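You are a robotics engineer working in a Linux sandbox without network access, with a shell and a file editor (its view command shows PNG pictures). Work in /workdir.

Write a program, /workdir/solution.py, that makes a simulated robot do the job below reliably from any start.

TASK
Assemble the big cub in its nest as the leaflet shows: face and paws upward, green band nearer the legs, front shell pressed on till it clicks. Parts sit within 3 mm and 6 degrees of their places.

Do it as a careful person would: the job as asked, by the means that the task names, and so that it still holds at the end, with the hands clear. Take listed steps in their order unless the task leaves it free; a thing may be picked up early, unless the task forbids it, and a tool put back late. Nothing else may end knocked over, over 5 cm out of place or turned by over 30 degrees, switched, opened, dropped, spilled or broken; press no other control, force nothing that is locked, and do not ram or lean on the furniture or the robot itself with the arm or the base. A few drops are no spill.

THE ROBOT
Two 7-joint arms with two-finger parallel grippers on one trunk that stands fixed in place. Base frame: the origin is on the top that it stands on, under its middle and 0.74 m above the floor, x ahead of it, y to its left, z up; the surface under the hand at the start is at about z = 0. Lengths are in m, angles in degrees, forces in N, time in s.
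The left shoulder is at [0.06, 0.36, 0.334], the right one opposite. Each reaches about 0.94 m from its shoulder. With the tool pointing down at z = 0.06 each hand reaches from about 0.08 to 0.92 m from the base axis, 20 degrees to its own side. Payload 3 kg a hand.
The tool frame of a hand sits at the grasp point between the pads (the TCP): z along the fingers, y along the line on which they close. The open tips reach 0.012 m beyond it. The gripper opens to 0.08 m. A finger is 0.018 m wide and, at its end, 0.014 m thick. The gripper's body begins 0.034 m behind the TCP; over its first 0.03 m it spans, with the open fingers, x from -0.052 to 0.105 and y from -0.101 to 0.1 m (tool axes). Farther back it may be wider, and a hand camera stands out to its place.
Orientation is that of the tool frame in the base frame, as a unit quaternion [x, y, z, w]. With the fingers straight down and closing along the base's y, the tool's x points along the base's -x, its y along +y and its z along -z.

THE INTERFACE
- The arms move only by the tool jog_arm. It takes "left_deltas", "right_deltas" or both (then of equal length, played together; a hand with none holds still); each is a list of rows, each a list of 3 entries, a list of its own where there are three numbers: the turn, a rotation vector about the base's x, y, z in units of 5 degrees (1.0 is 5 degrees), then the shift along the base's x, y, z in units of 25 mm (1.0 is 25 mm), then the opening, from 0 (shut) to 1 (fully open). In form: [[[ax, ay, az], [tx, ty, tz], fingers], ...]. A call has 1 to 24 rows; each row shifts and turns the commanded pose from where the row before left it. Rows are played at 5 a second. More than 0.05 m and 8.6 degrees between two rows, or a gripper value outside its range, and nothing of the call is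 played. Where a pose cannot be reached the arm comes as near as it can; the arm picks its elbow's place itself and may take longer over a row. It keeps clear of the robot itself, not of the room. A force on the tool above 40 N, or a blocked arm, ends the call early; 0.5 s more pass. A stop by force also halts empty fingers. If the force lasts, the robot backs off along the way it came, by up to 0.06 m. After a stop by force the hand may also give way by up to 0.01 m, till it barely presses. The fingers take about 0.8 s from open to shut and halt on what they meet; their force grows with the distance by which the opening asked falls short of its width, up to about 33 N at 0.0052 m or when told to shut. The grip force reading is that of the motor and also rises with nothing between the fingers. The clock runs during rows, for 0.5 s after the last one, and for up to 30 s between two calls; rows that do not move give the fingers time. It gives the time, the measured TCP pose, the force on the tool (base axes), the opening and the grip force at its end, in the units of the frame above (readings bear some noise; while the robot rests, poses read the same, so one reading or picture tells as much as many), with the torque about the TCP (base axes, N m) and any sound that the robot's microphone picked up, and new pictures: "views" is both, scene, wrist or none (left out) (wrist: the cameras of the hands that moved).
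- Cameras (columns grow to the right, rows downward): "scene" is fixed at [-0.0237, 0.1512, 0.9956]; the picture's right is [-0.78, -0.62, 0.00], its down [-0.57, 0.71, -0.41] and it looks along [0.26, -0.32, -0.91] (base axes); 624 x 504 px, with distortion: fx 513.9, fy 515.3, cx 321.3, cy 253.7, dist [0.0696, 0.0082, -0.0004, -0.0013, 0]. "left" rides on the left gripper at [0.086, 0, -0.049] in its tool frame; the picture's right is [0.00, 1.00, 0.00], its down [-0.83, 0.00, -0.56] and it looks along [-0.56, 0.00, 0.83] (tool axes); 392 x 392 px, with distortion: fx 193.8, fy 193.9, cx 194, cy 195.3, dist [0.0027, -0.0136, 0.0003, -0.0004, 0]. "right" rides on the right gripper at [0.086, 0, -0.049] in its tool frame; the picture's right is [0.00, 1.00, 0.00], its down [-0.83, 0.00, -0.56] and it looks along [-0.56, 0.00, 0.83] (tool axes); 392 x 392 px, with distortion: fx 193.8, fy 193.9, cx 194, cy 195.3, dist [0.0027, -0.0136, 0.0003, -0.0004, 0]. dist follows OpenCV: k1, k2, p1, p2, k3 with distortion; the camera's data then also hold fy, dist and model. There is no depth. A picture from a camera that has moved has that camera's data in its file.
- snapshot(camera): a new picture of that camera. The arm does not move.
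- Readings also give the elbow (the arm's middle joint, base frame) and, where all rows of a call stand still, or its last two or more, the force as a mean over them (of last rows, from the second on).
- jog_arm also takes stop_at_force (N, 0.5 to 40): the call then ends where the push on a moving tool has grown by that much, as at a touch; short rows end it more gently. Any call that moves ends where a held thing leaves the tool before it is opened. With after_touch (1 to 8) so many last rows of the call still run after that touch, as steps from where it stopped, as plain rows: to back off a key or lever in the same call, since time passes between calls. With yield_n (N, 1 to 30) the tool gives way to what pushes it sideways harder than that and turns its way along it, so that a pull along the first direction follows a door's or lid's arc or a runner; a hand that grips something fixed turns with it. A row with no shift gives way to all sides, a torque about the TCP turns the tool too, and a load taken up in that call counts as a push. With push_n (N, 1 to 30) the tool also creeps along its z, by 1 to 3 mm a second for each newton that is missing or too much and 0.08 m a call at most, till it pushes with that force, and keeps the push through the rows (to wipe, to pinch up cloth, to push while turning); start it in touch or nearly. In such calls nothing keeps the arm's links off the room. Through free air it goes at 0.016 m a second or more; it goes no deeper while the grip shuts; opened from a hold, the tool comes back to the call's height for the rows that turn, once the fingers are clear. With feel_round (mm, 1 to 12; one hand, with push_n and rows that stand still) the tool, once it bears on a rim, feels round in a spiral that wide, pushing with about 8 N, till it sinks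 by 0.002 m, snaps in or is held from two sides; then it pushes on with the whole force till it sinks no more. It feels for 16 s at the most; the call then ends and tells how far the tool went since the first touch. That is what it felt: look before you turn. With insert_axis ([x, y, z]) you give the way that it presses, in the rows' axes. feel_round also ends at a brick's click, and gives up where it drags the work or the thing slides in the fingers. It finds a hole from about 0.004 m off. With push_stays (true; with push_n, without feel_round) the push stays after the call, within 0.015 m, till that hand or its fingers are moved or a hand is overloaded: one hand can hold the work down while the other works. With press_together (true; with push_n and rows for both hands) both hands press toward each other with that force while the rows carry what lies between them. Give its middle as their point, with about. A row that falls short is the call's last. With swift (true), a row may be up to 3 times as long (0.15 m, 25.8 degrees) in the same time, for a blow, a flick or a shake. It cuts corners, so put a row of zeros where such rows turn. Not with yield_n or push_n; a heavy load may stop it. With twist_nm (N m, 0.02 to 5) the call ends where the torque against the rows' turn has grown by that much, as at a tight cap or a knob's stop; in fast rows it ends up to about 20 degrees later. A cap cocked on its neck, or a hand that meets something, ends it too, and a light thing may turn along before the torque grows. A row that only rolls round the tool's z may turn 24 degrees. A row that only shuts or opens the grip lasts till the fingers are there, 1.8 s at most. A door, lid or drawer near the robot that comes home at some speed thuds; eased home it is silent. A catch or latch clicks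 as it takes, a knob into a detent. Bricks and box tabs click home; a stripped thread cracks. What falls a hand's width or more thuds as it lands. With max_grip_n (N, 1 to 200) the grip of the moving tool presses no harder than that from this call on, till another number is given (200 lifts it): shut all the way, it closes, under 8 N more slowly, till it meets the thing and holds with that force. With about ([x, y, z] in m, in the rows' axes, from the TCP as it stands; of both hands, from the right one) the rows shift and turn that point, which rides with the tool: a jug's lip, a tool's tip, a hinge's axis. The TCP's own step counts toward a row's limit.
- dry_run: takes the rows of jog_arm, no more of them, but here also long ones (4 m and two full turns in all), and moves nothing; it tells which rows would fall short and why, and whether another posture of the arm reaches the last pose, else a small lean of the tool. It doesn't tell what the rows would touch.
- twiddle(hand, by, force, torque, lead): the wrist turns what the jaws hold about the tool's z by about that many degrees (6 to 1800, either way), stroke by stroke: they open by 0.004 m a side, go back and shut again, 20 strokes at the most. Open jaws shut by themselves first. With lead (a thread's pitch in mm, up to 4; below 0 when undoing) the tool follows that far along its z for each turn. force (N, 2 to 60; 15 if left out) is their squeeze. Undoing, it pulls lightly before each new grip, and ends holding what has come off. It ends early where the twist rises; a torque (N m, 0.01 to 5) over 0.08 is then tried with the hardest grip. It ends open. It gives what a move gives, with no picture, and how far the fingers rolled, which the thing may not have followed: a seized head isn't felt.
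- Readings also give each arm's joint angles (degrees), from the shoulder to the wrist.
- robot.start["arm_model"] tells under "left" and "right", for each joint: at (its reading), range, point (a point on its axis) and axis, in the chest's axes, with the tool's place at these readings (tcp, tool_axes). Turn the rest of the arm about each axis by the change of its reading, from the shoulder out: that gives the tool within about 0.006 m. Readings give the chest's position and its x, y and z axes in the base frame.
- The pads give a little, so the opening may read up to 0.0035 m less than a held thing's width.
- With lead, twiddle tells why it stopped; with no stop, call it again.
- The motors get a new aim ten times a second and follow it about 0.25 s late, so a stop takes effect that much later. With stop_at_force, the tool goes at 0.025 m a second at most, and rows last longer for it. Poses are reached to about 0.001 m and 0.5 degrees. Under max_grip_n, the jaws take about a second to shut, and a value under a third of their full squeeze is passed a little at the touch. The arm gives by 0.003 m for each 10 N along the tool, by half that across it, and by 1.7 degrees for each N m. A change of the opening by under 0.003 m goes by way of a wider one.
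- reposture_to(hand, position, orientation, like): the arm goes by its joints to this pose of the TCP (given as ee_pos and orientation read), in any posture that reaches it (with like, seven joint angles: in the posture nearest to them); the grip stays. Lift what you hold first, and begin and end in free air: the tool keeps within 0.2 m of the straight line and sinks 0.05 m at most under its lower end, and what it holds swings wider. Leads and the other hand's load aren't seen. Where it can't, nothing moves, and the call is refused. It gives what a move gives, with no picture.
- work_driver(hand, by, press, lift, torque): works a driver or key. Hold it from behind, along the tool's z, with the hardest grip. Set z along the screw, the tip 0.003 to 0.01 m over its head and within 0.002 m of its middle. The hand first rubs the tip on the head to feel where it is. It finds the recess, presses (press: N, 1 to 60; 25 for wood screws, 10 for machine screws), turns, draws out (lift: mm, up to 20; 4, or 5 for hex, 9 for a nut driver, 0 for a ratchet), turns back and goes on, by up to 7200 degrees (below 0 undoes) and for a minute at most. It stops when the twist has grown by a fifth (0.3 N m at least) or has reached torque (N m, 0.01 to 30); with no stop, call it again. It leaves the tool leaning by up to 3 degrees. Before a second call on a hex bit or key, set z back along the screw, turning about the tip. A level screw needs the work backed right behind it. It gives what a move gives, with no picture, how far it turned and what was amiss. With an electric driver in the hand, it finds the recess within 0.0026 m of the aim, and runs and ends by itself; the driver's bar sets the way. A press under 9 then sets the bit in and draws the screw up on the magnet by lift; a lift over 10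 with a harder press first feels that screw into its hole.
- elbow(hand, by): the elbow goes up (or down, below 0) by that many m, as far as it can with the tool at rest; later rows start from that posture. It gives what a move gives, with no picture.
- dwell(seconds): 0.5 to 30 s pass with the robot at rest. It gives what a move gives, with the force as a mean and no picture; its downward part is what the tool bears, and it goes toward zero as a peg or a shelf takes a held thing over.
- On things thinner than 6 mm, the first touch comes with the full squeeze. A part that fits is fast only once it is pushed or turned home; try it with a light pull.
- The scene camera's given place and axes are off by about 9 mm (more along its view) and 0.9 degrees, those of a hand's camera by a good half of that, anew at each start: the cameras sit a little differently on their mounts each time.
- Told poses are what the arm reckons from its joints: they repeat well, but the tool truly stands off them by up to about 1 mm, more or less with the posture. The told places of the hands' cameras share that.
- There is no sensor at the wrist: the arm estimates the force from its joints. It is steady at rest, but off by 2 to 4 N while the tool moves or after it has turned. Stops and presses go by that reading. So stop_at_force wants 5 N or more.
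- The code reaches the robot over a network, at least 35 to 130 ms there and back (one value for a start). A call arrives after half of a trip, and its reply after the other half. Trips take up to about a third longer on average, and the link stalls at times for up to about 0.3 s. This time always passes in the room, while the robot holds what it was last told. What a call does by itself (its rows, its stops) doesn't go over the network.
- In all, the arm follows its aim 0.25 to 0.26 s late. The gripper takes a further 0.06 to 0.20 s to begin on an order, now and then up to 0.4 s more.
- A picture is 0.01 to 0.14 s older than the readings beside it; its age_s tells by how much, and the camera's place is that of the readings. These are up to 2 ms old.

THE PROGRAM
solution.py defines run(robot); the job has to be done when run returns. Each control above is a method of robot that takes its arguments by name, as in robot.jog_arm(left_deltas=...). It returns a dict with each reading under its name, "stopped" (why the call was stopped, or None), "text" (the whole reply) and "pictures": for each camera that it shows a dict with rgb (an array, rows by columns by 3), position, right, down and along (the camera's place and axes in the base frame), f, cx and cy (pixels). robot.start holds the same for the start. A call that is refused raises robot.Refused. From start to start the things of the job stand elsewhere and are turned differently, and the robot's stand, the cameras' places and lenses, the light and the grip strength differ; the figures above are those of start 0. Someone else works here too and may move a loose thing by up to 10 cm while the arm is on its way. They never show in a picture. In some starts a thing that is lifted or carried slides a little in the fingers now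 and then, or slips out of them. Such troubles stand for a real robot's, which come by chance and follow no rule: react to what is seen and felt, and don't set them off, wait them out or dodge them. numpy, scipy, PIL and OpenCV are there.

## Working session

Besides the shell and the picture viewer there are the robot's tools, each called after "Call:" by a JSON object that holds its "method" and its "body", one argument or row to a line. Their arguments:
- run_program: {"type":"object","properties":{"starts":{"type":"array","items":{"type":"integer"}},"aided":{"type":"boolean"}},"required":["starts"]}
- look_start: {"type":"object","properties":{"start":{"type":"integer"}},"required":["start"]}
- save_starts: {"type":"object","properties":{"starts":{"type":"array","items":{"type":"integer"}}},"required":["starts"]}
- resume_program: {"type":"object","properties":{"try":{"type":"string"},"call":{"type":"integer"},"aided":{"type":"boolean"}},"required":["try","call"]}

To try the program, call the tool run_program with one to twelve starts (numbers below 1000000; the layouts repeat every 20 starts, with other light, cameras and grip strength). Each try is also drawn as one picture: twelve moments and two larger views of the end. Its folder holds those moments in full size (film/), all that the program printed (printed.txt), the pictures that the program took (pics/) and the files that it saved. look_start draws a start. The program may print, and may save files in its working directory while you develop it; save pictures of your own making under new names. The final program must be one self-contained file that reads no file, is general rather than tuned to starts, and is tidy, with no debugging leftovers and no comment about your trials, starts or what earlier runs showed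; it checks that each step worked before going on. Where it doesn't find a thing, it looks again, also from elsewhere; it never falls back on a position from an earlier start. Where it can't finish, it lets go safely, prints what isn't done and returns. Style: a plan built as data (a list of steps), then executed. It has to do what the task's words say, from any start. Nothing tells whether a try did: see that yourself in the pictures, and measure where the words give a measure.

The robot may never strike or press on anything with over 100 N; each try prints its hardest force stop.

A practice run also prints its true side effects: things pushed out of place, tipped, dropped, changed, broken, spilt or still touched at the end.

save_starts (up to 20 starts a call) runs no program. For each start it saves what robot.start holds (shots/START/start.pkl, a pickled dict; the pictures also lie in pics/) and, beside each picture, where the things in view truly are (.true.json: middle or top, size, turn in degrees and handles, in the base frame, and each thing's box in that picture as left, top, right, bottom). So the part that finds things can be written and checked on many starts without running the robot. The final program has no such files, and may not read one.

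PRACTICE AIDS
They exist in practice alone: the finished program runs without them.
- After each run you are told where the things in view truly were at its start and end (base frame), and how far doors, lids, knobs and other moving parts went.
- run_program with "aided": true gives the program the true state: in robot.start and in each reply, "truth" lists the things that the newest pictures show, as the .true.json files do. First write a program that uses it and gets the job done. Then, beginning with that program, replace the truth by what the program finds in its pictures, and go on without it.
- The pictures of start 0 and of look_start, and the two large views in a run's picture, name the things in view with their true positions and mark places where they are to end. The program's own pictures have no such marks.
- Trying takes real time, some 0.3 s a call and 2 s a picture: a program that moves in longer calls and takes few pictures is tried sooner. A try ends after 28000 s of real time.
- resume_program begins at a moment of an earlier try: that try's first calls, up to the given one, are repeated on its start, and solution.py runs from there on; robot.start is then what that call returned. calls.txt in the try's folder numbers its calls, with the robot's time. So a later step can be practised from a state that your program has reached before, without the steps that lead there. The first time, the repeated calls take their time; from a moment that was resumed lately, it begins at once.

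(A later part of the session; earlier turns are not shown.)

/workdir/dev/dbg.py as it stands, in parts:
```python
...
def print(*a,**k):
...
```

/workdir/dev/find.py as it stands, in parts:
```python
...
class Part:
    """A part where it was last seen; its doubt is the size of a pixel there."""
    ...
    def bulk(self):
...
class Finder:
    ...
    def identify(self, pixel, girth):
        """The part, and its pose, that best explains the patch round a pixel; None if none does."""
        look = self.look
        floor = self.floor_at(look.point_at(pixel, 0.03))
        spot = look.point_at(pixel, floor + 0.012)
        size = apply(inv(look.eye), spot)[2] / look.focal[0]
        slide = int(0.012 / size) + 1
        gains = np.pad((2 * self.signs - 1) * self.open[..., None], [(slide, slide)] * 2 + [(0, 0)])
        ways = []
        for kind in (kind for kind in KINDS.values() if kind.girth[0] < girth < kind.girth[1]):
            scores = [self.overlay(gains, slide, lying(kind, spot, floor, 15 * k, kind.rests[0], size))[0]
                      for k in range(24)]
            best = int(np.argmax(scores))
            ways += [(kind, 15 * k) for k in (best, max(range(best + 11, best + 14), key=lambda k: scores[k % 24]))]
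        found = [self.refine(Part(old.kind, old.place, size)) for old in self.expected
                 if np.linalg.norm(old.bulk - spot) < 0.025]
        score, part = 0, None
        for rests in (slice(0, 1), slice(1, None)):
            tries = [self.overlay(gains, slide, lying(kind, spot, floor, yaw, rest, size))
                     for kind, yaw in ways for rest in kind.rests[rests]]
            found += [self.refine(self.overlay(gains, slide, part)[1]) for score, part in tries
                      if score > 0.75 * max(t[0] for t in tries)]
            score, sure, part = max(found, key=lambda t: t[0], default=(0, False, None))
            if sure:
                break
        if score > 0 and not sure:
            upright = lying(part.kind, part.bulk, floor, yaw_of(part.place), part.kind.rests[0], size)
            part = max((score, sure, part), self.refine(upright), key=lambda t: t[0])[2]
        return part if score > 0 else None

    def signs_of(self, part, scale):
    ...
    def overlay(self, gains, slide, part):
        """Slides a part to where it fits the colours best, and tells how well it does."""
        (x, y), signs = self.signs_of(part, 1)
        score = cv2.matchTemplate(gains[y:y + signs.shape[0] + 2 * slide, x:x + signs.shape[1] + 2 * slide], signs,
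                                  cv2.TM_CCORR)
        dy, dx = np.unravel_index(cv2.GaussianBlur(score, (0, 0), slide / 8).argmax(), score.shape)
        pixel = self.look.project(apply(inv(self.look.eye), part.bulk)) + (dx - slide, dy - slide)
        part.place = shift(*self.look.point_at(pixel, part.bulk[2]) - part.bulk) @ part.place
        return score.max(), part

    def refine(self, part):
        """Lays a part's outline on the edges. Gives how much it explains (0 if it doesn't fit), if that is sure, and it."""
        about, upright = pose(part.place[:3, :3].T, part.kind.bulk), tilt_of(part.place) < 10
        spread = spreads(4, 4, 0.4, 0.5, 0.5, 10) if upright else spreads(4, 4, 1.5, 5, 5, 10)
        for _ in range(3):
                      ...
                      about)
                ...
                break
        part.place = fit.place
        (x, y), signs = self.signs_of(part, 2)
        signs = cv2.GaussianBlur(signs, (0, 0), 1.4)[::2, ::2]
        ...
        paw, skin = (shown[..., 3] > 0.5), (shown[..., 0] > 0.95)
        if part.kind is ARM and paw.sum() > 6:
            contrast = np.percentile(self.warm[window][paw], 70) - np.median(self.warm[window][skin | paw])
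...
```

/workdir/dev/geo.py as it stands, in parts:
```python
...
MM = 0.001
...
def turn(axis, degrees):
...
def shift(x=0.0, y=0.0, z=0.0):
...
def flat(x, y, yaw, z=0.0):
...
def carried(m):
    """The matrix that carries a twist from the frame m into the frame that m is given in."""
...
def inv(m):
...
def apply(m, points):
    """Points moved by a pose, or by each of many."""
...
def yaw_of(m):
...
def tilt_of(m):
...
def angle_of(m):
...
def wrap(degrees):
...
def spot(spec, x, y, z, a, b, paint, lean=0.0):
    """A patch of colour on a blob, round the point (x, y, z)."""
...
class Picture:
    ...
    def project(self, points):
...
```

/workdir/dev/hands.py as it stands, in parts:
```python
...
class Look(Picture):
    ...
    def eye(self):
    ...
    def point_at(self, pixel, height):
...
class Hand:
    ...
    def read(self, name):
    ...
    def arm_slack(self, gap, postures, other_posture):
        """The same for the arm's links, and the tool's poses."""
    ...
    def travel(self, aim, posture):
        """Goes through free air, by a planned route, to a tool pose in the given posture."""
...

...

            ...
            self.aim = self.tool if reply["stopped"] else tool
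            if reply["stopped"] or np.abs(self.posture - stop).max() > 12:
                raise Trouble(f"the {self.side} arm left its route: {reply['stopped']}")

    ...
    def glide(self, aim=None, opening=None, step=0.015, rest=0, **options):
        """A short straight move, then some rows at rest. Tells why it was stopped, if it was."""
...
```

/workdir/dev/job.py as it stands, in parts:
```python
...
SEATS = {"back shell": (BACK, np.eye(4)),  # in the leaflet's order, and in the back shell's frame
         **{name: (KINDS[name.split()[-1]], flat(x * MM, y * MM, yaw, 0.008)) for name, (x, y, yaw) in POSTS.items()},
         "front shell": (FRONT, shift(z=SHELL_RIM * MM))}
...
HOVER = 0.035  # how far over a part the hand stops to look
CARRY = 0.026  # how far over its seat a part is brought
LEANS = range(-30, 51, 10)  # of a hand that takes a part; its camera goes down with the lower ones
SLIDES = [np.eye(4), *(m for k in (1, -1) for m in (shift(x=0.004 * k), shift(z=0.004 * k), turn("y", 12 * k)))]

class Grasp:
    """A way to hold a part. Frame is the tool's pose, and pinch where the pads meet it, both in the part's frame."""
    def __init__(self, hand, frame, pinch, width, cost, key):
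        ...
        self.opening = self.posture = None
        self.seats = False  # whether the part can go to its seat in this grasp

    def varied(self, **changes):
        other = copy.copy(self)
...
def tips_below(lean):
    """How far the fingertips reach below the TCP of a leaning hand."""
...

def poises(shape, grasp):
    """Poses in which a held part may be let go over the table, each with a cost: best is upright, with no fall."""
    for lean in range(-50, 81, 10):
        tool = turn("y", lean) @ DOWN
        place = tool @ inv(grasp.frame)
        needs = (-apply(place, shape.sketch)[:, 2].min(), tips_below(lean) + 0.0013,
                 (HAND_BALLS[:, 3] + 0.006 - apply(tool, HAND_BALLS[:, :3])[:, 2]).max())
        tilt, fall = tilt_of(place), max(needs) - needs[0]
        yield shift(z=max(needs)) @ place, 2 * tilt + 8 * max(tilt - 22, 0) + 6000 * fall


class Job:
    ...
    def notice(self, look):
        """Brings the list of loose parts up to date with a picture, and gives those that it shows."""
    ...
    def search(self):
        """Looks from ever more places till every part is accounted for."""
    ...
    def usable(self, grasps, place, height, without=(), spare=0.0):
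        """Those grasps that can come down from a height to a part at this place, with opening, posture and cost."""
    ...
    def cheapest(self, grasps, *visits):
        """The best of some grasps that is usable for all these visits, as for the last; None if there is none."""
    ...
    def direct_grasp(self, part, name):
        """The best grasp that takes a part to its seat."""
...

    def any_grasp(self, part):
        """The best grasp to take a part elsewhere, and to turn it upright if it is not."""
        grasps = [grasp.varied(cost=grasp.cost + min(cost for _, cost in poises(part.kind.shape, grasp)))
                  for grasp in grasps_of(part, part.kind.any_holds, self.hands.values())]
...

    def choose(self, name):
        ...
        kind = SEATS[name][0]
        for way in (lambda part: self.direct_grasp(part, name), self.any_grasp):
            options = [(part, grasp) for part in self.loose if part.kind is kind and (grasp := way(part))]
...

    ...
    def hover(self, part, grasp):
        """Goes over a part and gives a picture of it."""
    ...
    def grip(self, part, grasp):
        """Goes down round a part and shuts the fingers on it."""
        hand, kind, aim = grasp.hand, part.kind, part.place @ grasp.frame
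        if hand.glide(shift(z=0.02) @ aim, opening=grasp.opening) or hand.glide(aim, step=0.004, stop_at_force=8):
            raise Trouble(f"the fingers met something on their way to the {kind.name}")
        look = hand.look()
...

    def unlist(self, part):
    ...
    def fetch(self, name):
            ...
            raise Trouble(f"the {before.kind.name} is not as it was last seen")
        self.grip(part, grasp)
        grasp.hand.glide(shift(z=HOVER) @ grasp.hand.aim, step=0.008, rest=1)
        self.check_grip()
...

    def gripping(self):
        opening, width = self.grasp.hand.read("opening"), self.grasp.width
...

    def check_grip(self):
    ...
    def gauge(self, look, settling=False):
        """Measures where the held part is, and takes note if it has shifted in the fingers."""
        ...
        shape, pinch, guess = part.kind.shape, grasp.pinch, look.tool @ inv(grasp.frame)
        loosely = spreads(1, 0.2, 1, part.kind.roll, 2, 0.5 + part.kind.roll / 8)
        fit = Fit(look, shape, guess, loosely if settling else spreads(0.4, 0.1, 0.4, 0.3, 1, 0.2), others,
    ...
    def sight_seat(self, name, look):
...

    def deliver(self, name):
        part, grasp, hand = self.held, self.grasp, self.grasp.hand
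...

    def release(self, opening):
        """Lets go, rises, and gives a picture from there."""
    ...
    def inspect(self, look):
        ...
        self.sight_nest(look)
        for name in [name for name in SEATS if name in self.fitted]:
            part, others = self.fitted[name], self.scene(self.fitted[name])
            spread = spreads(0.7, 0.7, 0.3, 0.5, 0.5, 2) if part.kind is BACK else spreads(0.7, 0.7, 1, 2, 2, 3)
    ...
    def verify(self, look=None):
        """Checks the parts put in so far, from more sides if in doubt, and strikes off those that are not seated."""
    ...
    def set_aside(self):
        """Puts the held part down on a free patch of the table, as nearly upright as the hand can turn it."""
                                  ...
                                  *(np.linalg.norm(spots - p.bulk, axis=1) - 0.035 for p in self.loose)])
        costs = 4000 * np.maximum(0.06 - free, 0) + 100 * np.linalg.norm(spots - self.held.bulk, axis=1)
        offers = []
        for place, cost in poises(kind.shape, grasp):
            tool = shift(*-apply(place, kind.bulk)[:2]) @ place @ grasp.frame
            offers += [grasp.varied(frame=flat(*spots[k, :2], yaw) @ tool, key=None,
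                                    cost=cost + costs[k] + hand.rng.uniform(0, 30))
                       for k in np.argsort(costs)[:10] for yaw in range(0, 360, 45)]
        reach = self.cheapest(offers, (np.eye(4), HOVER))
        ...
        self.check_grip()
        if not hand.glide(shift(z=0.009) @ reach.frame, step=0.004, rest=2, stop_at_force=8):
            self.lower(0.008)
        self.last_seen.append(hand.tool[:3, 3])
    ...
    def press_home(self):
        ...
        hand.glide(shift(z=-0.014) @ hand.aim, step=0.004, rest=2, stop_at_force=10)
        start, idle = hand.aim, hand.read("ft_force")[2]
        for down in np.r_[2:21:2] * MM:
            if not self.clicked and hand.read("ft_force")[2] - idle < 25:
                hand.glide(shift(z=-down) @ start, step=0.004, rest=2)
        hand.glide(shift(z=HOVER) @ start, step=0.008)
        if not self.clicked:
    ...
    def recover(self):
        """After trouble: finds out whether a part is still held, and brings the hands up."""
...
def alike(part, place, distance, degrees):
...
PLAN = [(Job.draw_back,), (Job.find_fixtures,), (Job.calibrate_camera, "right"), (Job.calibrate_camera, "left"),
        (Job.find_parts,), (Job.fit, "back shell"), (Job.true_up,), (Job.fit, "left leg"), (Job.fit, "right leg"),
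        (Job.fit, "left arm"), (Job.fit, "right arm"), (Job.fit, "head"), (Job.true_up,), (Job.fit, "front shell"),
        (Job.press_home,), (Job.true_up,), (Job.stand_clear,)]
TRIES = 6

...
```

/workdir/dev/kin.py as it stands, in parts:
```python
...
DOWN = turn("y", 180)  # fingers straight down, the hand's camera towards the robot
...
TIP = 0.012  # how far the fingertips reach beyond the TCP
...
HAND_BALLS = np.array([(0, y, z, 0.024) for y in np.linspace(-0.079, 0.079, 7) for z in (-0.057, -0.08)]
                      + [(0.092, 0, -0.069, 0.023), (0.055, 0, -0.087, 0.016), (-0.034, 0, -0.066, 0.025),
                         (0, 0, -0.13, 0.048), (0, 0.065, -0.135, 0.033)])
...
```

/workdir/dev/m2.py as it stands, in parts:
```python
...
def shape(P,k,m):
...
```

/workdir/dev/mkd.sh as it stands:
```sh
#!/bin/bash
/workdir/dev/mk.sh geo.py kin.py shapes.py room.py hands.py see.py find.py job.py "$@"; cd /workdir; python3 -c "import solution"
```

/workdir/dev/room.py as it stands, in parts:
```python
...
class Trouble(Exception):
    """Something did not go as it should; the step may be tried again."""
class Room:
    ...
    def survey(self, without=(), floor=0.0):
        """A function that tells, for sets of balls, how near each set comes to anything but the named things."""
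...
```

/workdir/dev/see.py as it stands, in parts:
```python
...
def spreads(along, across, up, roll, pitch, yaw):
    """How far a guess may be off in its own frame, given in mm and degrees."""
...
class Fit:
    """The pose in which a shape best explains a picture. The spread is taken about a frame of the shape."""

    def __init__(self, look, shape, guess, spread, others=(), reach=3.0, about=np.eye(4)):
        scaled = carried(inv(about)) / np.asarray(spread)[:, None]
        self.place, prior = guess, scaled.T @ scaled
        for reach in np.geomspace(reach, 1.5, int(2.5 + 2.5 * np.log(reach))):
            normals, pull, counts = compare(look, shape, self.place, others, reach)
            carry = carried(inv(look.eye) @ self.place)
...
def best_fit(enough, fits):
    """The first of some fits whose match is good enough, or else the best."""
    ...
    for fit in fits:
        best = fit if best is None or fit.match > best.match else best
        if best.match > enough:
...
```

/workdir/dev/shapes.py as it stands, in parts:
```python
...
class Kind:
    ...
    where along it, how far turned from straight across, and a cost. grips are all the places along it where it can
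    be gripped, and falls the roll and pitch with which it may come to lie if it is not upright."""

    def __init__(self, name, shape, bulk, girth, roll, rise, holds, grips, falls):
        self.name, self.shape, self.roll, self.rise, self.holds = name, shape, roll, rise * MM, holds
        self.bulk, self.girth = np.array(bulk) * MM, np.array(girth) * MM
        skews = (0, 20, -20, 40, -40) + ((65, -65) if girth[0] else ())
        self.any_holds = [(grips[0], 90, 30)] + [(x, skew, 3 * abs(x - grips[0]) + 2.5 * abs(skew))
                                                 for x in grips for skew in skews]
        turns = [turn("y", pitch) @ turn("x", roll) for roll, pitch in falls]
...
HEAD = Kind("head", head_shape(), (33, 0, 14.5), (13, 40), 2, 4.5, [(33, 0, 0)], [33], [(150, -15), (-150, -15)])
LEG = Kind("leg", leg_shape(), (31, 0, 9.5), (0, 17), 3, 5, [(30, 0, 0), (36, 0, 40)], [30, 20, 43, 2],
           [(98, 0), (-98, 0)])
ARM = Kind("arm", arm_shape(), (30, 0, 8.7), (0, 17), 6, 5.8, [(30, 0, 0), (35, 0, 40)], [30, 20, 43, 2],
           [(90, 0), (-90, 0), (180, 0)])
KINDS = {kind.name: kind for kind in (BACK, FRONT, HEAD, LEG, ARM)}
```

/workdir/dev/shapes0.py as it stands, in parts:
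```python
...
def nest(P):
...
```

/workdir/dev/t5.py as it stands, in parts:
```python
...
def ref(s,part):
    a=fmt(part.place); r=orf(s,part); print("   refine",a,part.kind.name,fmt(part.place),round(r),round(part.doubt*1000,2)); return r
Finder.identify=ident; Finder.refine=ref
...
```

View /tmp/v.png

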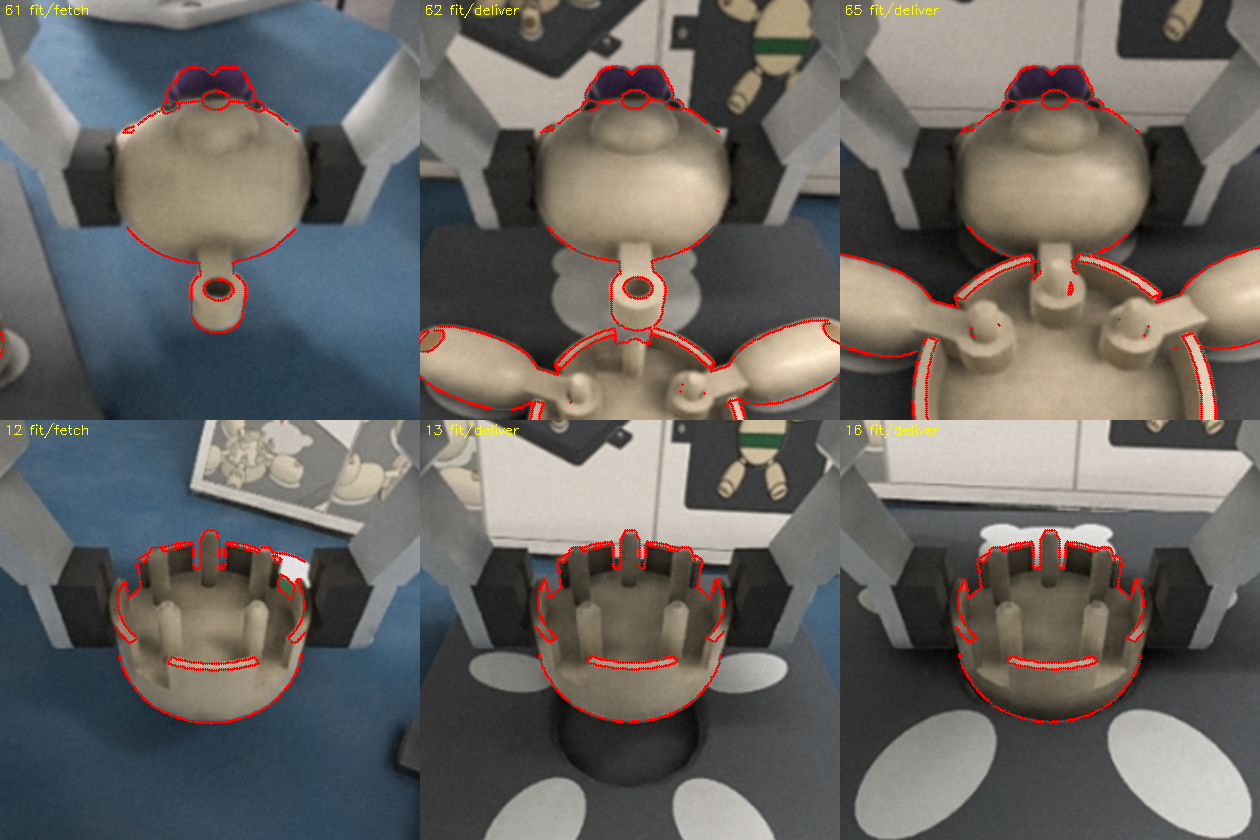

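```bash
cd /workdir/dev; sed -i 's/fmt(part.place),round(r),round(part.doubt\*1000,2)/fmt(part.place),round(r[0]),r[1],round(part.doubt*1000,2)/' t5.py; python3 t5.py 022_start8 43 2>&1 | tail -50; cat t12.py
```

```text
look 43
     m 0.39 144
     m 0.45 140
     m 0.44 141
   refine [  82.9 -281.3    0. ] [75.  0.  0.] arm [  81.1 -275.4   -0.4] [67.9 -0.4 -0. ] 0 False 2.38
     m 0.57 105
     m 0.64 101
     m 0.56 106
   refine [  73.9 -280.6    8.4] [75.  0. 90.] arm [  75.8 -268.8    5.7] [70.7 -7.9 94. ] 612 False 1.45
     m 0.54 88
     m 0.53 95
     m 0.63 91
   refine [  90.7 -285.1    8.4] [ 75.   0. -90.] arm [  92.1 -275.8    4.5] [ 71.8  -7.8 -89.4] 651 False 1.13
     m 0.59 89
     m 0.69 106
     m 0.59 118
   refine [  82.2 -283.1   17.4] [ 75.   0. 180.] arm [  85.7 -267.6   18.5] [  70.4    1.4 -175.5] 990 False 1.32
     m 0.46 156
   refine [  85.  -267.5    0. ] [70.4  0.   0. ] arm [  85.4 -267.7    0.2] [71.2  0.1  0. ] 0 False 2.17
 identify (186, 190) 5.7 ('arm', '[  85.7 -267.6   18.5] [  70.4    1.4 -175.5]')
# finder statistics: upright against fallen
from view import *
import find
def fixtures(p): return [(NEST,p['nest']),(LEAFLET,p['leaflet']@turn('y',LEAFLET_LEAN))]+[(KINDS[n.split()[-1] if n.split()[-1] in KINDS else n].shape,m) for n,m in p['fitted'].items()]
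R=[]; orf=Finder.refine; oi=Finder.identify
def ref(s,part):
    size=part.doubt; r=orf(s,part); R.append((*r,size)); return r
def ident(s,px,g):
    R.clear(); r=oi(s,px,g)
    if R:
        sp=s.look.point_at(px,0.012); T=[t for t in s.look.p['truth'] if t['name'].replace('big cub ','') in KINDS]
        t=min(T,key=lambda t:np.linalg.norm(np.subtract(t['centre'],sp))) if T else None
        if t and np.linalg.norm(np.subtract(t['centre'],sp))>0.04: t=None
        u=max([x for x in R if tilt_of(x[2].place)<10],key=lambda x:x[:2],default=None); f=max([x for x in R if tilt_of(x[2].place)>=10],key=lambda x:x[:2],default=None)
        d=lambda x:f"{x[2].kind.name[:4]} y{yaw_of(x[2].place):.0f} r{Rotation.from_matrix(x[2].place[:3,:3]).as_euler('ZYX',degrees=True)[2]:.0f} {x[0]:.0f} s{int(x[1])}" if x else '-'
        ok=(r is None and t is None) or (r is not None and t is not None and r.kind.name in t['name'] and abs(tilt_of(r.place)-t['tilt'])<25)
        print('ok ' if ok else 'BAD',s.tag,f'{R[0][3]*1000:.1f}',t and (t['name'][-5:],wrap(t['yaw']+90),t['tilt']),'|',d(u),'|',d(f),f"| {f[0]/u[0]:.2f}" if u and f and u[0] else '',flush=True)
    return r
Finder.refine=ref; Finder.identify=ident
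for run in sys.argv[1:]:
    run,*sel=run.split(':')
    L=pickle.load(open(f'../runs/{run}/log.pkl','rb')); n_far=0
    for n,p in enumerate(L):
        if sel and str(n) not in sel[0].split(','): continue
        if not sel and not(p['tag'] in('fetch/hover','recover/release','set_aside/release') or 'search' in p['tag'] and (n_far:=n_far+1)<5): continue
        k=getlook(run,n,L)
        f=Finder(k,fixtures(p),lambda pt:NEST_TOP*MM*(box_gap(apply(inv(p['nest']),pt*(1,1,0)),*NEST_BOX)<0)); f.tag=f'{run[1:3]}s{run[9:]}:{n}'
        f.parts()
```

View /tmp/v.png

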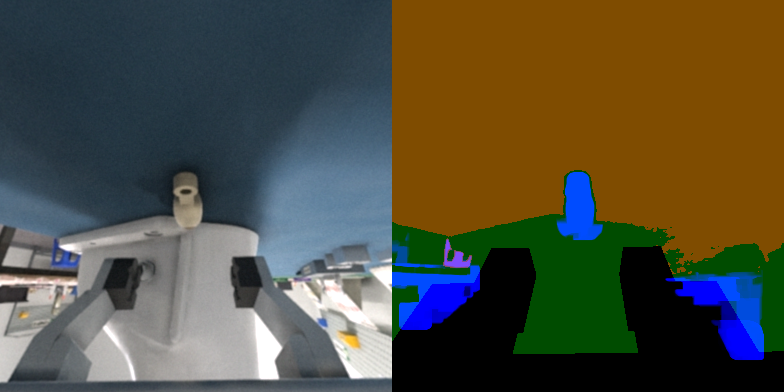

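```bash
cd /workdir/dev; cp job.py job_v3.py; cp find.py find_v3.py; python3 - <<'E'
import re
def sub(f,a,b,n=1):
    s=open(f).read(); assert s.count(a)>=1,(f,a); assert n!=1 or s.count(a)==1,(f,a,s.count(a)); open(f,'w').write(s.replace(a,b))
# see: a fit may begin beside its guess
sub('see.py','''    """The pose in which a shape best explains a picture. The spread is taken about a frame of the shape."""

    def __init__(self, look, shape, guess, spread, others=(), reach=3.0, about=np.eye(4)):
        scaled = carried(inv(about)) / np.asarray(spread)[:, None]
        self.place, prior = guess, scaled.T @ scaled''','''    """The pose in which a shape best explains a picture.

    The guess's spread, and the nudge with which the search begins, are taken about a frame of the shape."""

    def __init__(self, look, shape, guess, spread, others=(), reach=3.0, about=np.eye(4), nudge=np.eye(4)):
        scaled = carried(inv(about)) / np.asarray(spread)[:, None]
        self.place, prior = guess @ about @ nudge @ inv(about), scaled.T @ scaled''')
sub('see.py','fit.match > best.match else best','fit.match > best.match + 0.02 else best')
# shapes
sub('shapes.py','''[30, 20, 43, 2],
           [(98, 0), (-98, 0)])''','''[24, 32, 43, 2],
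           [(99, -6), (-99, -6)], (19, 9.8))''')
sub('shapes.py','''[(90, 0), (-90, 0), (180, 0)])''','''[(111, 0), (-111, 0), (180, -8)], (30, 8.8))''')
sub('shapes.py','''be gripped, and falls the roll and pitch with which it may come to lie if it is not upright."""

    def __init__(self, name, shape, bulk, girth, roll, rise, holds, grips, falls):''','''be gripped, and falls the roll and pitch with which it may come to lie if it is not upright. A limb has a barrel:
    where along it a fingertip can roll it, and its radius."""

    def __init__(self, name, shape, bulk, girth, roll, rise, holds, grips, falls, barrel=()):''')
sub('shapes.py','''        self.bulk, self.girth = np.array(bulk) * MM, np.array(girth) * MM
        skews = (0, 20, -20, 40, -40) + ((65, -65) if girth[0] else ())
        self.any_holds = [(grips[0], 90, 30)] + [(x, skew, 3 * abs(x - grips[0]) + 2.5 * abs(skew))
                                                 for x in grips for skew in skews]''','''        self.bulk, self.girth, self.barrel = np.array(bulk) * MM, np.array(girth) * MM, [k * MM for k in barrel]
        skews = (0, 20, -20, 40, -40) + (() if barrel else (65, -65))
        self.any_holds = [(bulk[0], 90, 200 if barrel else 30)] + [
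            (x, skew, 3 * abs(x - grips[0]) + 2.5 * abs(skew)) for x in grips for skew in skews]''')
# finder
sub('find.py','''        found = [self.refine(Part(old.kind, old.place, size)) for old in self.expected
                 if np.linalg.norm(old.bulk - spot) < 0.025]
''','''        found = [self.refine(Part(old.kind, old.place, size)) for old in self.expected
                 if np.linalg.norm(look.point_at(pixel, old.bulk[2]) - old.bulk) < 0.02 + 0.012 * slant]
''')
sub('find.py','''        slide = int(0.012 / size) + 1
''','''        slide, slant = int(0.012 / size) + 1, np.linalg.norm(spot - look.eye[:3, 3]) / (look.eye[2, 3] - spot[2])
''')
sub('find.py','''        part.place = fit.place
        (x, y), signs = self.signs_of(part, 2)''','''        (x, y), signs = self.signs_of(Part(part.kind, fit.place), 2)
        self.move_to(part, self.look.project(apply(inv(self.look.eye) @ fit.place, part.kind.bulk)))''')
sub('find.py','''        pixel = self.look.project(apply(inv(self.look.eye), part.bulk)) + (dx - slide, dy - slide)
        part.place = shift(*self.look.point_at(pixel, part.bulk[2]) - part.bulk) @ part.place
        return score.max(), part
''','''        self.move_to(part, self.look.project(apply(inv(self.look.eye), part.bulk)) + (dx - slide, dy - slide))
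        return score.max(), part

    def move_to(self, part, pixel):
        part.place = shift(*self.look.point_at(pixel, part.bulk[2]) - part.bulk) @ part.place
''')
sub('find.py','paw.sum() > 6:','paw.sum() > 20:')
sub('hands.py','''            if reply["stopped"] or np.abs(self.posture - stop).max() > 12:
                raise Trouble(f"the {self.side} arm left its route: {reply['stopped']}")''','''            astray = np.abs(self.posture - stop).max() > 12 and (tool is not aim or self.arm_slack(
                gap, self.posture, self.other.posture)[0] < 0.01)
            if reply["stopped"] or astray:
                raise Trouble(f"the {self.side} arm left its route: {reply['stopped'] or 'it took another posture'}")''')
s=open('hands.py').read()
s+='''
    def bear_down(self, top, depths):
        """Goes down from a pose step by step, and gives after each step the force that the tool has met."""
        idle = self.read("ft_force")[2]
        for depth in depths:
            self.glide(shift(z=-depth) @ top, step=0.004, rest=2)
            yield self.read("ft_force")[2] - idle
'''
open('hands.py','w').write(s)
# job
sub('job.py','''SLIDES = [np.eye(4), *(m for k in (1, -1) for m in (shift(x=0.004 * k), shift(z=0.004 * k), turn("y", 12 * k)))]''',
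'''SLIDES = [np.eye(4), turn("z", 6), turn("z", -6), turn("y", 9), turn("y", -9), shift(x=0.004), shift(x=-0.004),
          shift(z=0.004), shift(z=-0.004), turn("z", 12), turn("z", -12)]  # how a part may have moved in the fingers''')
sub('job.py','''        self.seats = False  # whether the part can go to its seat in this grasp
''','''        self.seats = False  # whether the part can go to its seat in this grasp
        self.stroke = None  # for rolling a limb: how far the shut fingers go along the tool's y
''')
sub('job.py','''def poises(shape, grasp):
    """Poses in which a held part may be let go over the table, each with a cost: best is upright, with no fall."""
    for lean in range(-50, 81, 10):
        tool = turn("y", lean) @ DOWN
        place = tool @ inv(grasp.frame)
        needs = (-apply(place, shape.sketch)[:, 2].min(), tips_below(lean) + 0.0013,
                 (HAND_BALLS[:, 3] + 0.006 - apply(tool, HAND_BALLS[:, :3])[:, 2]).max())
        tilt, fall = tilt_of(place), max(needs) - needs[0]
        yield''','''def rolls_of(part, hands):
    """The ways to roll a fallen limb towards upright under the shut fingertips, each with where it would pass."""
    (x, radius), kind = part.kind.barrel, part.kind
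    lie = np.degrees(np.arctan2(part.place[2, 1], part.place[2, 2]))
    axle = flat(*apply(part.place, (x * MM, 0, kind.bulk[2]) * np.array([1 / MM, 1, 1]))[:2], yaw_of(part.place), part.bulk[2])
    for degrees in (lie,) if abs(lie) < 135 else (70, -70):
        way = radius * np.radians(degrees)
        swept = [axle @ shift(y=way * k) @ turn("x", -degrees * k) @ inv(axle) @ part.place for k in (0.3, 0.7, 1, 1.4)]
        for about, hand in itertools.product((0, 180), hands):
            frame = inv(part.place) @ axle @ flat(0, -way / 2, about, radius + TIP) @ DOWN
            roll = Grasp(hand, frame, frame, 0.0, about / 9, (hand.side, kind.name, "roll", round(degrees), about))
            yield roll.varied(stroke=2 * way * (-1 if about else 1)), np.array(swept)


def poises(kind, grasp):
    """Poses in which a held part may be let go over the table, each with a cost: best is level, with no fall."""
    for lean in range(-50, 81, 10):
        tool = turn("y", lean) @ DOWN
        place = tool @ inv(grasp.frame)
        needs = (-apply(place, kind.shape.sketch)[:, 2].min(), tips_below(lean) + 0.0013,
                 (HAND_BALLS[:, 3] + 0.006 - apply(tool, HAND_BALLS[:, :3])[:, 2]).max())
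        tilt, fall = tilt_of(place), max(needs) - needs[0]
        if kind.barrel and grasp.fallen:
            tilt = np.degrees(np.arcsin(abs(place[2, 0])))
        yield''')
sub('job.py','(x * MM, 0, kind.bulk[2]) * np.array([1 / MM, 1, 1])','(x, 0, kind.bulk[2])')
sub('job.py','''        if kind.barrel and grasp.fallen:
            tilt = np.degrees(np.arcsin(abs(place[2, 0])))
''','''        if kind.barrel and grasp.pinch[2, 2] < 0.7:
            tilt = tilt_of(place @ grasp.pinch)
''')
sub('job.py','poises(part.kind.shape, grasp)','poises(part.kind, grasp)')
sub('job.py','poises(kind.shape, grasp)','poises(kind, grasp)')
sub('job.py','''    def any_grasp(self, part):
        """The best grasp to take a part elsewhere, and to turn it upright if it is not."""''','''    def best_roll(self, part):
        """The best way to roll a fallen limb where it lies."""
        if part.kind.barrel and tilt_of(part.place) > 45:
            gap, sketch = self.room.survey([part], floor=-1), part.kind.shape.sketch
            rolls = [roll for roll, swept in rolls_of(part, self.hands.values())
                     if gap(apply(swept, sketch), 0 * sketch[:, 0]).min() > 0.004 and self.failures[roll.key] < 3]
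            ends = [roll.varied(frame=roll.frame @ shift(y=roll.stroke), stroke=-roll.stroke) for roll in rolls]
            rolls = [end.varied(frame=end.frame @ shift(y=end.stroke), stroke=-end.stroke)
                     for end in self.usable(ends, part.place, HOVER, [part])]
            return self.cheapest(rolls, (part.place, HOVER, [part]))

    def any_grasp(self, part):
        """The best grasp to take a part elsewhere, and to turn it over if it is upside down."""''')
sub('job.py','self.direct_grasp(part, name), self.any_grasp)','self.direct_grasp(part, name), self.best_roll, self.any_grasp)')
sub('job.py','step=0.004, stop_at_force=8):\n            raise Trouble(f"the fingers met','step=0.004, stop_at_force=12):\n            raise Trouble(f"the fingers met')
sub('job.py','''        self.grip(part, grasp)
        grasp.hand.glide(shift(z=HOVER) @ grasp.hand.aim, step=0.008, rest=1)''','''        if grasp.stroke:
            return self.roll(part, grasp)
        self.grip(part, grasp)
        grasp.hand.glide(shift(z=HOVER) @ grasp.hand.aim, step=0.008, rest=1)''')
sub('job.py','''    def gripping(self):''','''    def roll(self, part, grasp):
        """Lays the shut fingertips on a fallen limb and draws them across it."""
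        hand, aim = grasp.hand, part.place @ grasp.frame
        hand.glide(shift(z=0.02) @ aim, opening=0, rest=3)
        if hand.glide(shift(z=0.004) @ aim, step=0.004, rest=2, stop_at_force=12):
            raise Trouble(f"the fingers met something on their way to the {part.kind.name}")
        if any(force > 4 for force in hand.bear_down(aim, np.r_[-1:6] * MM)):
            hand.glide(hand.aim @ shift(0, grasp.stroke, 0.001), step=0.003, rest=2)
        self.unlist(part)
        self.last_seen.append(part.bulk)
        hand.glide(shift(z=HOVER) @ hand.aim, step=0.008)
        hand.glide(opening=0.05, rest=1)
        self.notice(hand.look())

    def gripping(self):''')
a=open('job.py').read(); i=a.index('        loosely = spreads(1, 0.2'); j=a.index('        part.place = fit.place\n        if settling:')
a=a[:i]+'''        settled = spreads(1, 0.2, 1, part.kind.roll, 2, 0.5 + part.kind.roll / 8)
        fit = Fit(look, shape, guess, settled if settling else spreads(0.4, 0.1, 0.4, 0.3, 1, 0.2), others,
                  4 if settling else 2.5, pinch)
        if fit.match < 0.85:
            slid = best_fit(0.85, (Fit(look, shape, guess, spreads(2, 0.4, 2, 2 + part.kind.roll, 4, 5), others, 5,
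                                       pinch, slide) for slide in SLIDES))
            fit, settling = (slid, True) if slid.match > fit.match + 0.1 else (fit, settling)
        if fit.match < 0.45 or angle_of(inv(guess) @ fit.place) > 20:
            grasp.seats = False
            raise Trouble(f"cannot see how the {part.kind.name} sits in the fingers")
'''+a[j:]
i=a.index('    def deliver(self, name):'); j=a.index('    def release(self, opening):')
a=a[:i]+'''    def line_up(self, name, height, tries):
        """Looks, and shifts the held part at this height, till it is over its seat. Gives the aim that would seat it."""
        part, hand = self.held, self.grasp.hand
        for _ in range(tries):
            look = hand.look()
            self.gauge(look)
            seat = self.sight_seat(name, look)
            aim, error = seat @ inv(part.place) @ hand.aim, inv(seat) @ part.place
            if np.linalg.norm(error[:2, 3]) < max(height / 10, 0.0016) and angle_of(error) < (2.5 if tries > 1 else 5):
                return aim
            if tries > 1:
                self.approach(shift(z=height) @ aim)
        raise Trouble(f"the {part.kind.name} does not line up with its seat")

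    def approach(self, aim):
        if self.grasp.hand.glide(aim, step=0.004, rest=2, stop_at_force=10):
            raise Trouble(f"the {self.held.kind.name} did not get to its seat")

    def deliver(self, name):
        part, grasp, hand = self.held, self.grasp, self.grasp.hand
        fits = grasp.seats and part.kind is SEATS[name][0] and self.failures[grasp.key] < 3
        reach = fits and self.cheapest([grasp], (self.seat(name), CARRY, (), -0.0015))
        if not reach:
            return self.set_aside()
        self.trying = grasp.key
        hand.travel(shift(z=CARRY) @ self.seat(name) @ grasp.frame, reach.posture)
        hand.glide(rest=1)
        self.approach(shift(z=0.016) @ self.line_up(name, CARRY, 4))
        self.approach(shift(z=0.009) @ self.line_up(name, 0.016, 4))
        self.lower(self.line_up(name, 0.009, 1), press=name == "front shell")
        if not self.clicked:
            self.gauge(hand.look(), settling=True)
            if not alike(part, self.seat(name), 0.0035, 10):
                raise Trouble(f"the {part.kind.name} does not go down onto its seat")
        self.fitted[name], part.place = part, self.seat(name)
        self.verify(self.release(reach.opening))
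        if name not in self.fitted:
            raise Trouble(f"the {name} did not stay on its seat")

    def lower(self, aim, press=False):
        """Lowers the held part till it bears, or presses it home."""
        for force in self.grasp.hand.bear_down(aim, np.r_[-5, -2, 0:12 if press else 2] * MM):
            if not self.clicked:
                self.check_grip()
            if force > (4 if not press else 6 if self.clicked else 25):
                break

'''+a[j:]
open('job.py','w').write(a)
sub('job.py','''step=0.004, rest=2, stop_at_force=8):
            self.lower(0.008)''','''step=0.004, rest=2, stop_at_force=12):
            self.lower(shift(z=0.001) @ reach.frame)''')
sub('job.py','''        start, idle = hand.aim, hand.read("ft_force")[2]
        for down in np.r_[2:21:2] * MM:
            if not self.clicked and hand.read("ft_force")[2] - idle < 25:
                hand.glide(shift(z=-down) @ start, step=0.004, rest=2)
        hand.glide(shift(z=HOVER) @ start, step=0.008)''','''        any(self.clicked or force > 25 for force in hand.bear_down(hand.aim, np.r_[2:21:2] * MM))
        hand.glide(shift(z=HOVER) @ hand.aim, step=0.008)''')
sub('job.py','''+ 100 * np.linalg.norm(spots - self.held.bulk, axis=1)''','''+ 300 * np.linalg.norm(spots - hand.tool[:3, 3], axis=1)''')
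sub('job.py','''            offers += [grasp.varied(frame=flat(*spots[k, :2], yaw) @ tool, key=None,
                                    cost=cost + costs[k] + hand.rng.uniform(0, 30))
                       for k in np.argsort(costs)[:10] for yaw in range(0, 360, 45)]''','''            offers += [grasp.varied(frame=flat(*spots[k, :2], yaw_of(hand.tool @ DOWN) + yaw) @ tool, key=None,
                                    cost=cost + costs[k] + abs(yaw) / 5 + hand.rng.uniform(0, 25))
                       for k in np.argsort(costs)[:10] for yaw in range(-135, 181, 45)]''')
sub('job.py','''        for name in [name for name in SEATS if name in self.fitted]:
            part, others''','''        for name in [name for name in SEATS if name in self.fitted][int("front shell" in self.fitted):]:
            part, others''')
sub('job.py','TRIES = 6','TRIES = 20')
E
cat > e16.py <<'E'
def nearest_true(j,part,hand):
    T=[t for t in hand.readings['truth'] or () if t['name']=='big cub '+part.kind.name]
    t=min(T,key=lambda t:np.linalg.norm(np.subtract(t['centre'],part.bulk)),default=None)
    return t and (t['centre'],wrap(t['yaw']+90),t['tilt'])
def roll_of(m): return np.degrees(np.arctan2(m[2,1],m[2,2]))
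def tip(j,part,degrees):
    (x,radius),kind=part.kind.barrel,part.kind
    axle=flat(*apply(part.place,(x,0,kind.bulk[2]))[:2],yaw_of(part.place),part.bulk[2]); way=radius*np.radians(-degrees)
    gap=j.room.survey([part],floor=-1); sk=kind.shape.sketch
    swept=np.array([axle@shift(y=way*k)@turn('x',degrees*k)@inv(axle)@part.place for k in (0.3,0.7,1,1.4)])
    if gap(apply(swept,sk),0*sk[:,0]).min()<0.004: return
    rolls=[]
    for about,hand in itertools.product((0,180),j.hands.values()):
        frame=inv(part.place)@axle@flat(0,-way/2,about,radius+TIP)@DOWN
        rolls.append(Grasp(hand,frame,frame,0.0,about/9,None).varied(stroke=2*way*(-1 if about else 1)))
    return j.cheapest(rolls,(part.place,HOVER,[part]))
def near(j,part): return min((p for p in j.loose if p.kind is part.kind),key=lambda p:np.linalg.norm(p.bulk-part.bulk))
def exp(j):
    rng=np.random.default_rng(int(j.nest[0,3]*1e6))
    for part in [p for p in j.loose if p.kind.barrel]:
      try:
        part=near(j,part); s=rng.choice([-1,1]); deg=s*(100 if part.kind is LEG else rng.choice([110,165]))
        g=tip(j,part,deg) or tip(j,part,(deg:=-deg))
        if not g: print('skip'); continue
        j.notice(j.hover(part,g)); part=near(j,part); j.roll(part,g); j.search(); part=near(j,part)
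        msg=f'{part.kind.name} {deg}:'
        for _ in range(4):
            msg+=f' saw {roll_of(part.place):.0f} true {nearest_true(j,part,g.hand)[2]};'
            if tilt_of(part.place)<20: break
            g=j.best_roll(part)
            if not g: msg+=' no roll'; break
            j.notice(j.hover(part,g)); new=near(j,part)
            if not alike(new,part.place,0.012,15): part=new; msg+=' relook'; continue
            j.roll(new,g); j.search(); part=near(j,new)
        print(msg)
      except Trouble as t:
        print(t); j.recover()
PLAN[5:]=[(exp,),(Job.stand_clear,)]
E
./mkd.sh dbg.py e16.py
```

```text
(no output)
```

Call:
{"method": "run_program", "body": {
  "starts": [1,7],
  "aided": true
}}

```text
start 1: the program ran to its end; ended at 224 s after 134 calls; force stops 0; side effects: none; picture: runs/023_start1/film.png
truly, at the start (base frame, m): back shell middle [0.257, 0.204, 0.014], turned -46.0 degrees; big cub arm middle [0.277, -0.219, 0.009], turned -24.0 degrees; big cub arm middle [0.115, -0.084, 0.009], turned 39.0 degrees; big cub leg middle [0.199, -0.157, 0.014], turned 41.0 degrees; big cub leg middle [0.361, -0.16, 0.014], turned -87.0 degrees; big cub head middle [0.25, 0.318, 0.018], turned 89.0 degrees; front shell middle [0.362, 0.121, 0.009], turned -99.0 degrees; big cub leaflet middle [0.519, 0.067, 0.133], turned -89.0 degrees; top plate middle [0.295, -0.445, 0.007], turned -87.0 degrees
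truly, at the end (base frame, m): back shell middle [0.257, 0.204, 0.014], turned -46.0 degrees; big cub arm middle [0.254, -0.274, 0.009], turned -29.0 degrees; big cub arm middle [0.115, -0.084, 0.009], turned 39.0 degrees; big cub leg middle [0.199, -0.159, 0.014], turned 35.0 degrees; big cub leg middle [0.361, -0.161, 0.014], turned -79.0 degrees; big cub head middle [0.25, 0.318, 0.018], turned 89.0 degrees; front shell middle [0.362, 0.121, 0.009], turned -99.0 degrees
leg -100: saw -99 true 99; saw 0 true 0; | the robot refused reposture_to: it found no way there; nothing moved | leg 100: saw 99 true 99; saw 0 true 0; | arm 110: saw 0 true 3; | the cub is assembled | yaws  cpu 45

start 7: the program ran to its end; ended at 267 s after 151 calls; force stops 0; side effects: none; picture: runs/023_start7/film.png
truly, at the start (base frame, m): back shell middle [0.259, 0.25, 0.014], turned 68.0 degrees; big cub arm middle [0.205, 0.009, 0.009], turned 56.0 degrees; big cub leg middle [0.232, -0.097, 0.014], turned -79.0 degrees; big cub leg middle [0.39, -0.187, 0.014], turned 130.0 degrees; big cub head middle [0.241, 0.348, 0.018], turned 150.0 degrees; front shell middle [0.4, 0.273, 0.009], turned -98.0 degrees; big cub leaflet middle [0.55, -0.031, 0.133], turned -95.0 degrees; top plate middle [0.345, -0.395, 0.007], turned -87.0 degrees
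truly, at the end (base frame, m): back shell middle [0.259, 0.25, 0.014], turned 68.0 degrees; big cub arm middle [0.196, -0.005, 0.008], turned -121.0 degrees; big cub arm middle [0.228, -0.18, 0.009], turned 109.0 degrees; big cub leg middle [0.231, -0.096, 0.014], turned -87.0 degrees; big cub leg middle [0.391, -0.187, 0.014], turned 123.0 degrees; big cub head middle [0.241, 0.348, 0.018], turned 150.0 degrees; front shell middle [0.4, 0.273, 0.009], turned -98.0 degrees
leg -100: saw -99 true 99; saw 0 true 0; | leg -100: saw -99 true 99; saw 0 true 0; | arm -110: saw -111 true 111; no roll | arm -110: saw -111 true 111; saw 0 true 3; | the cub is assembled | yaws  cpu 54
```

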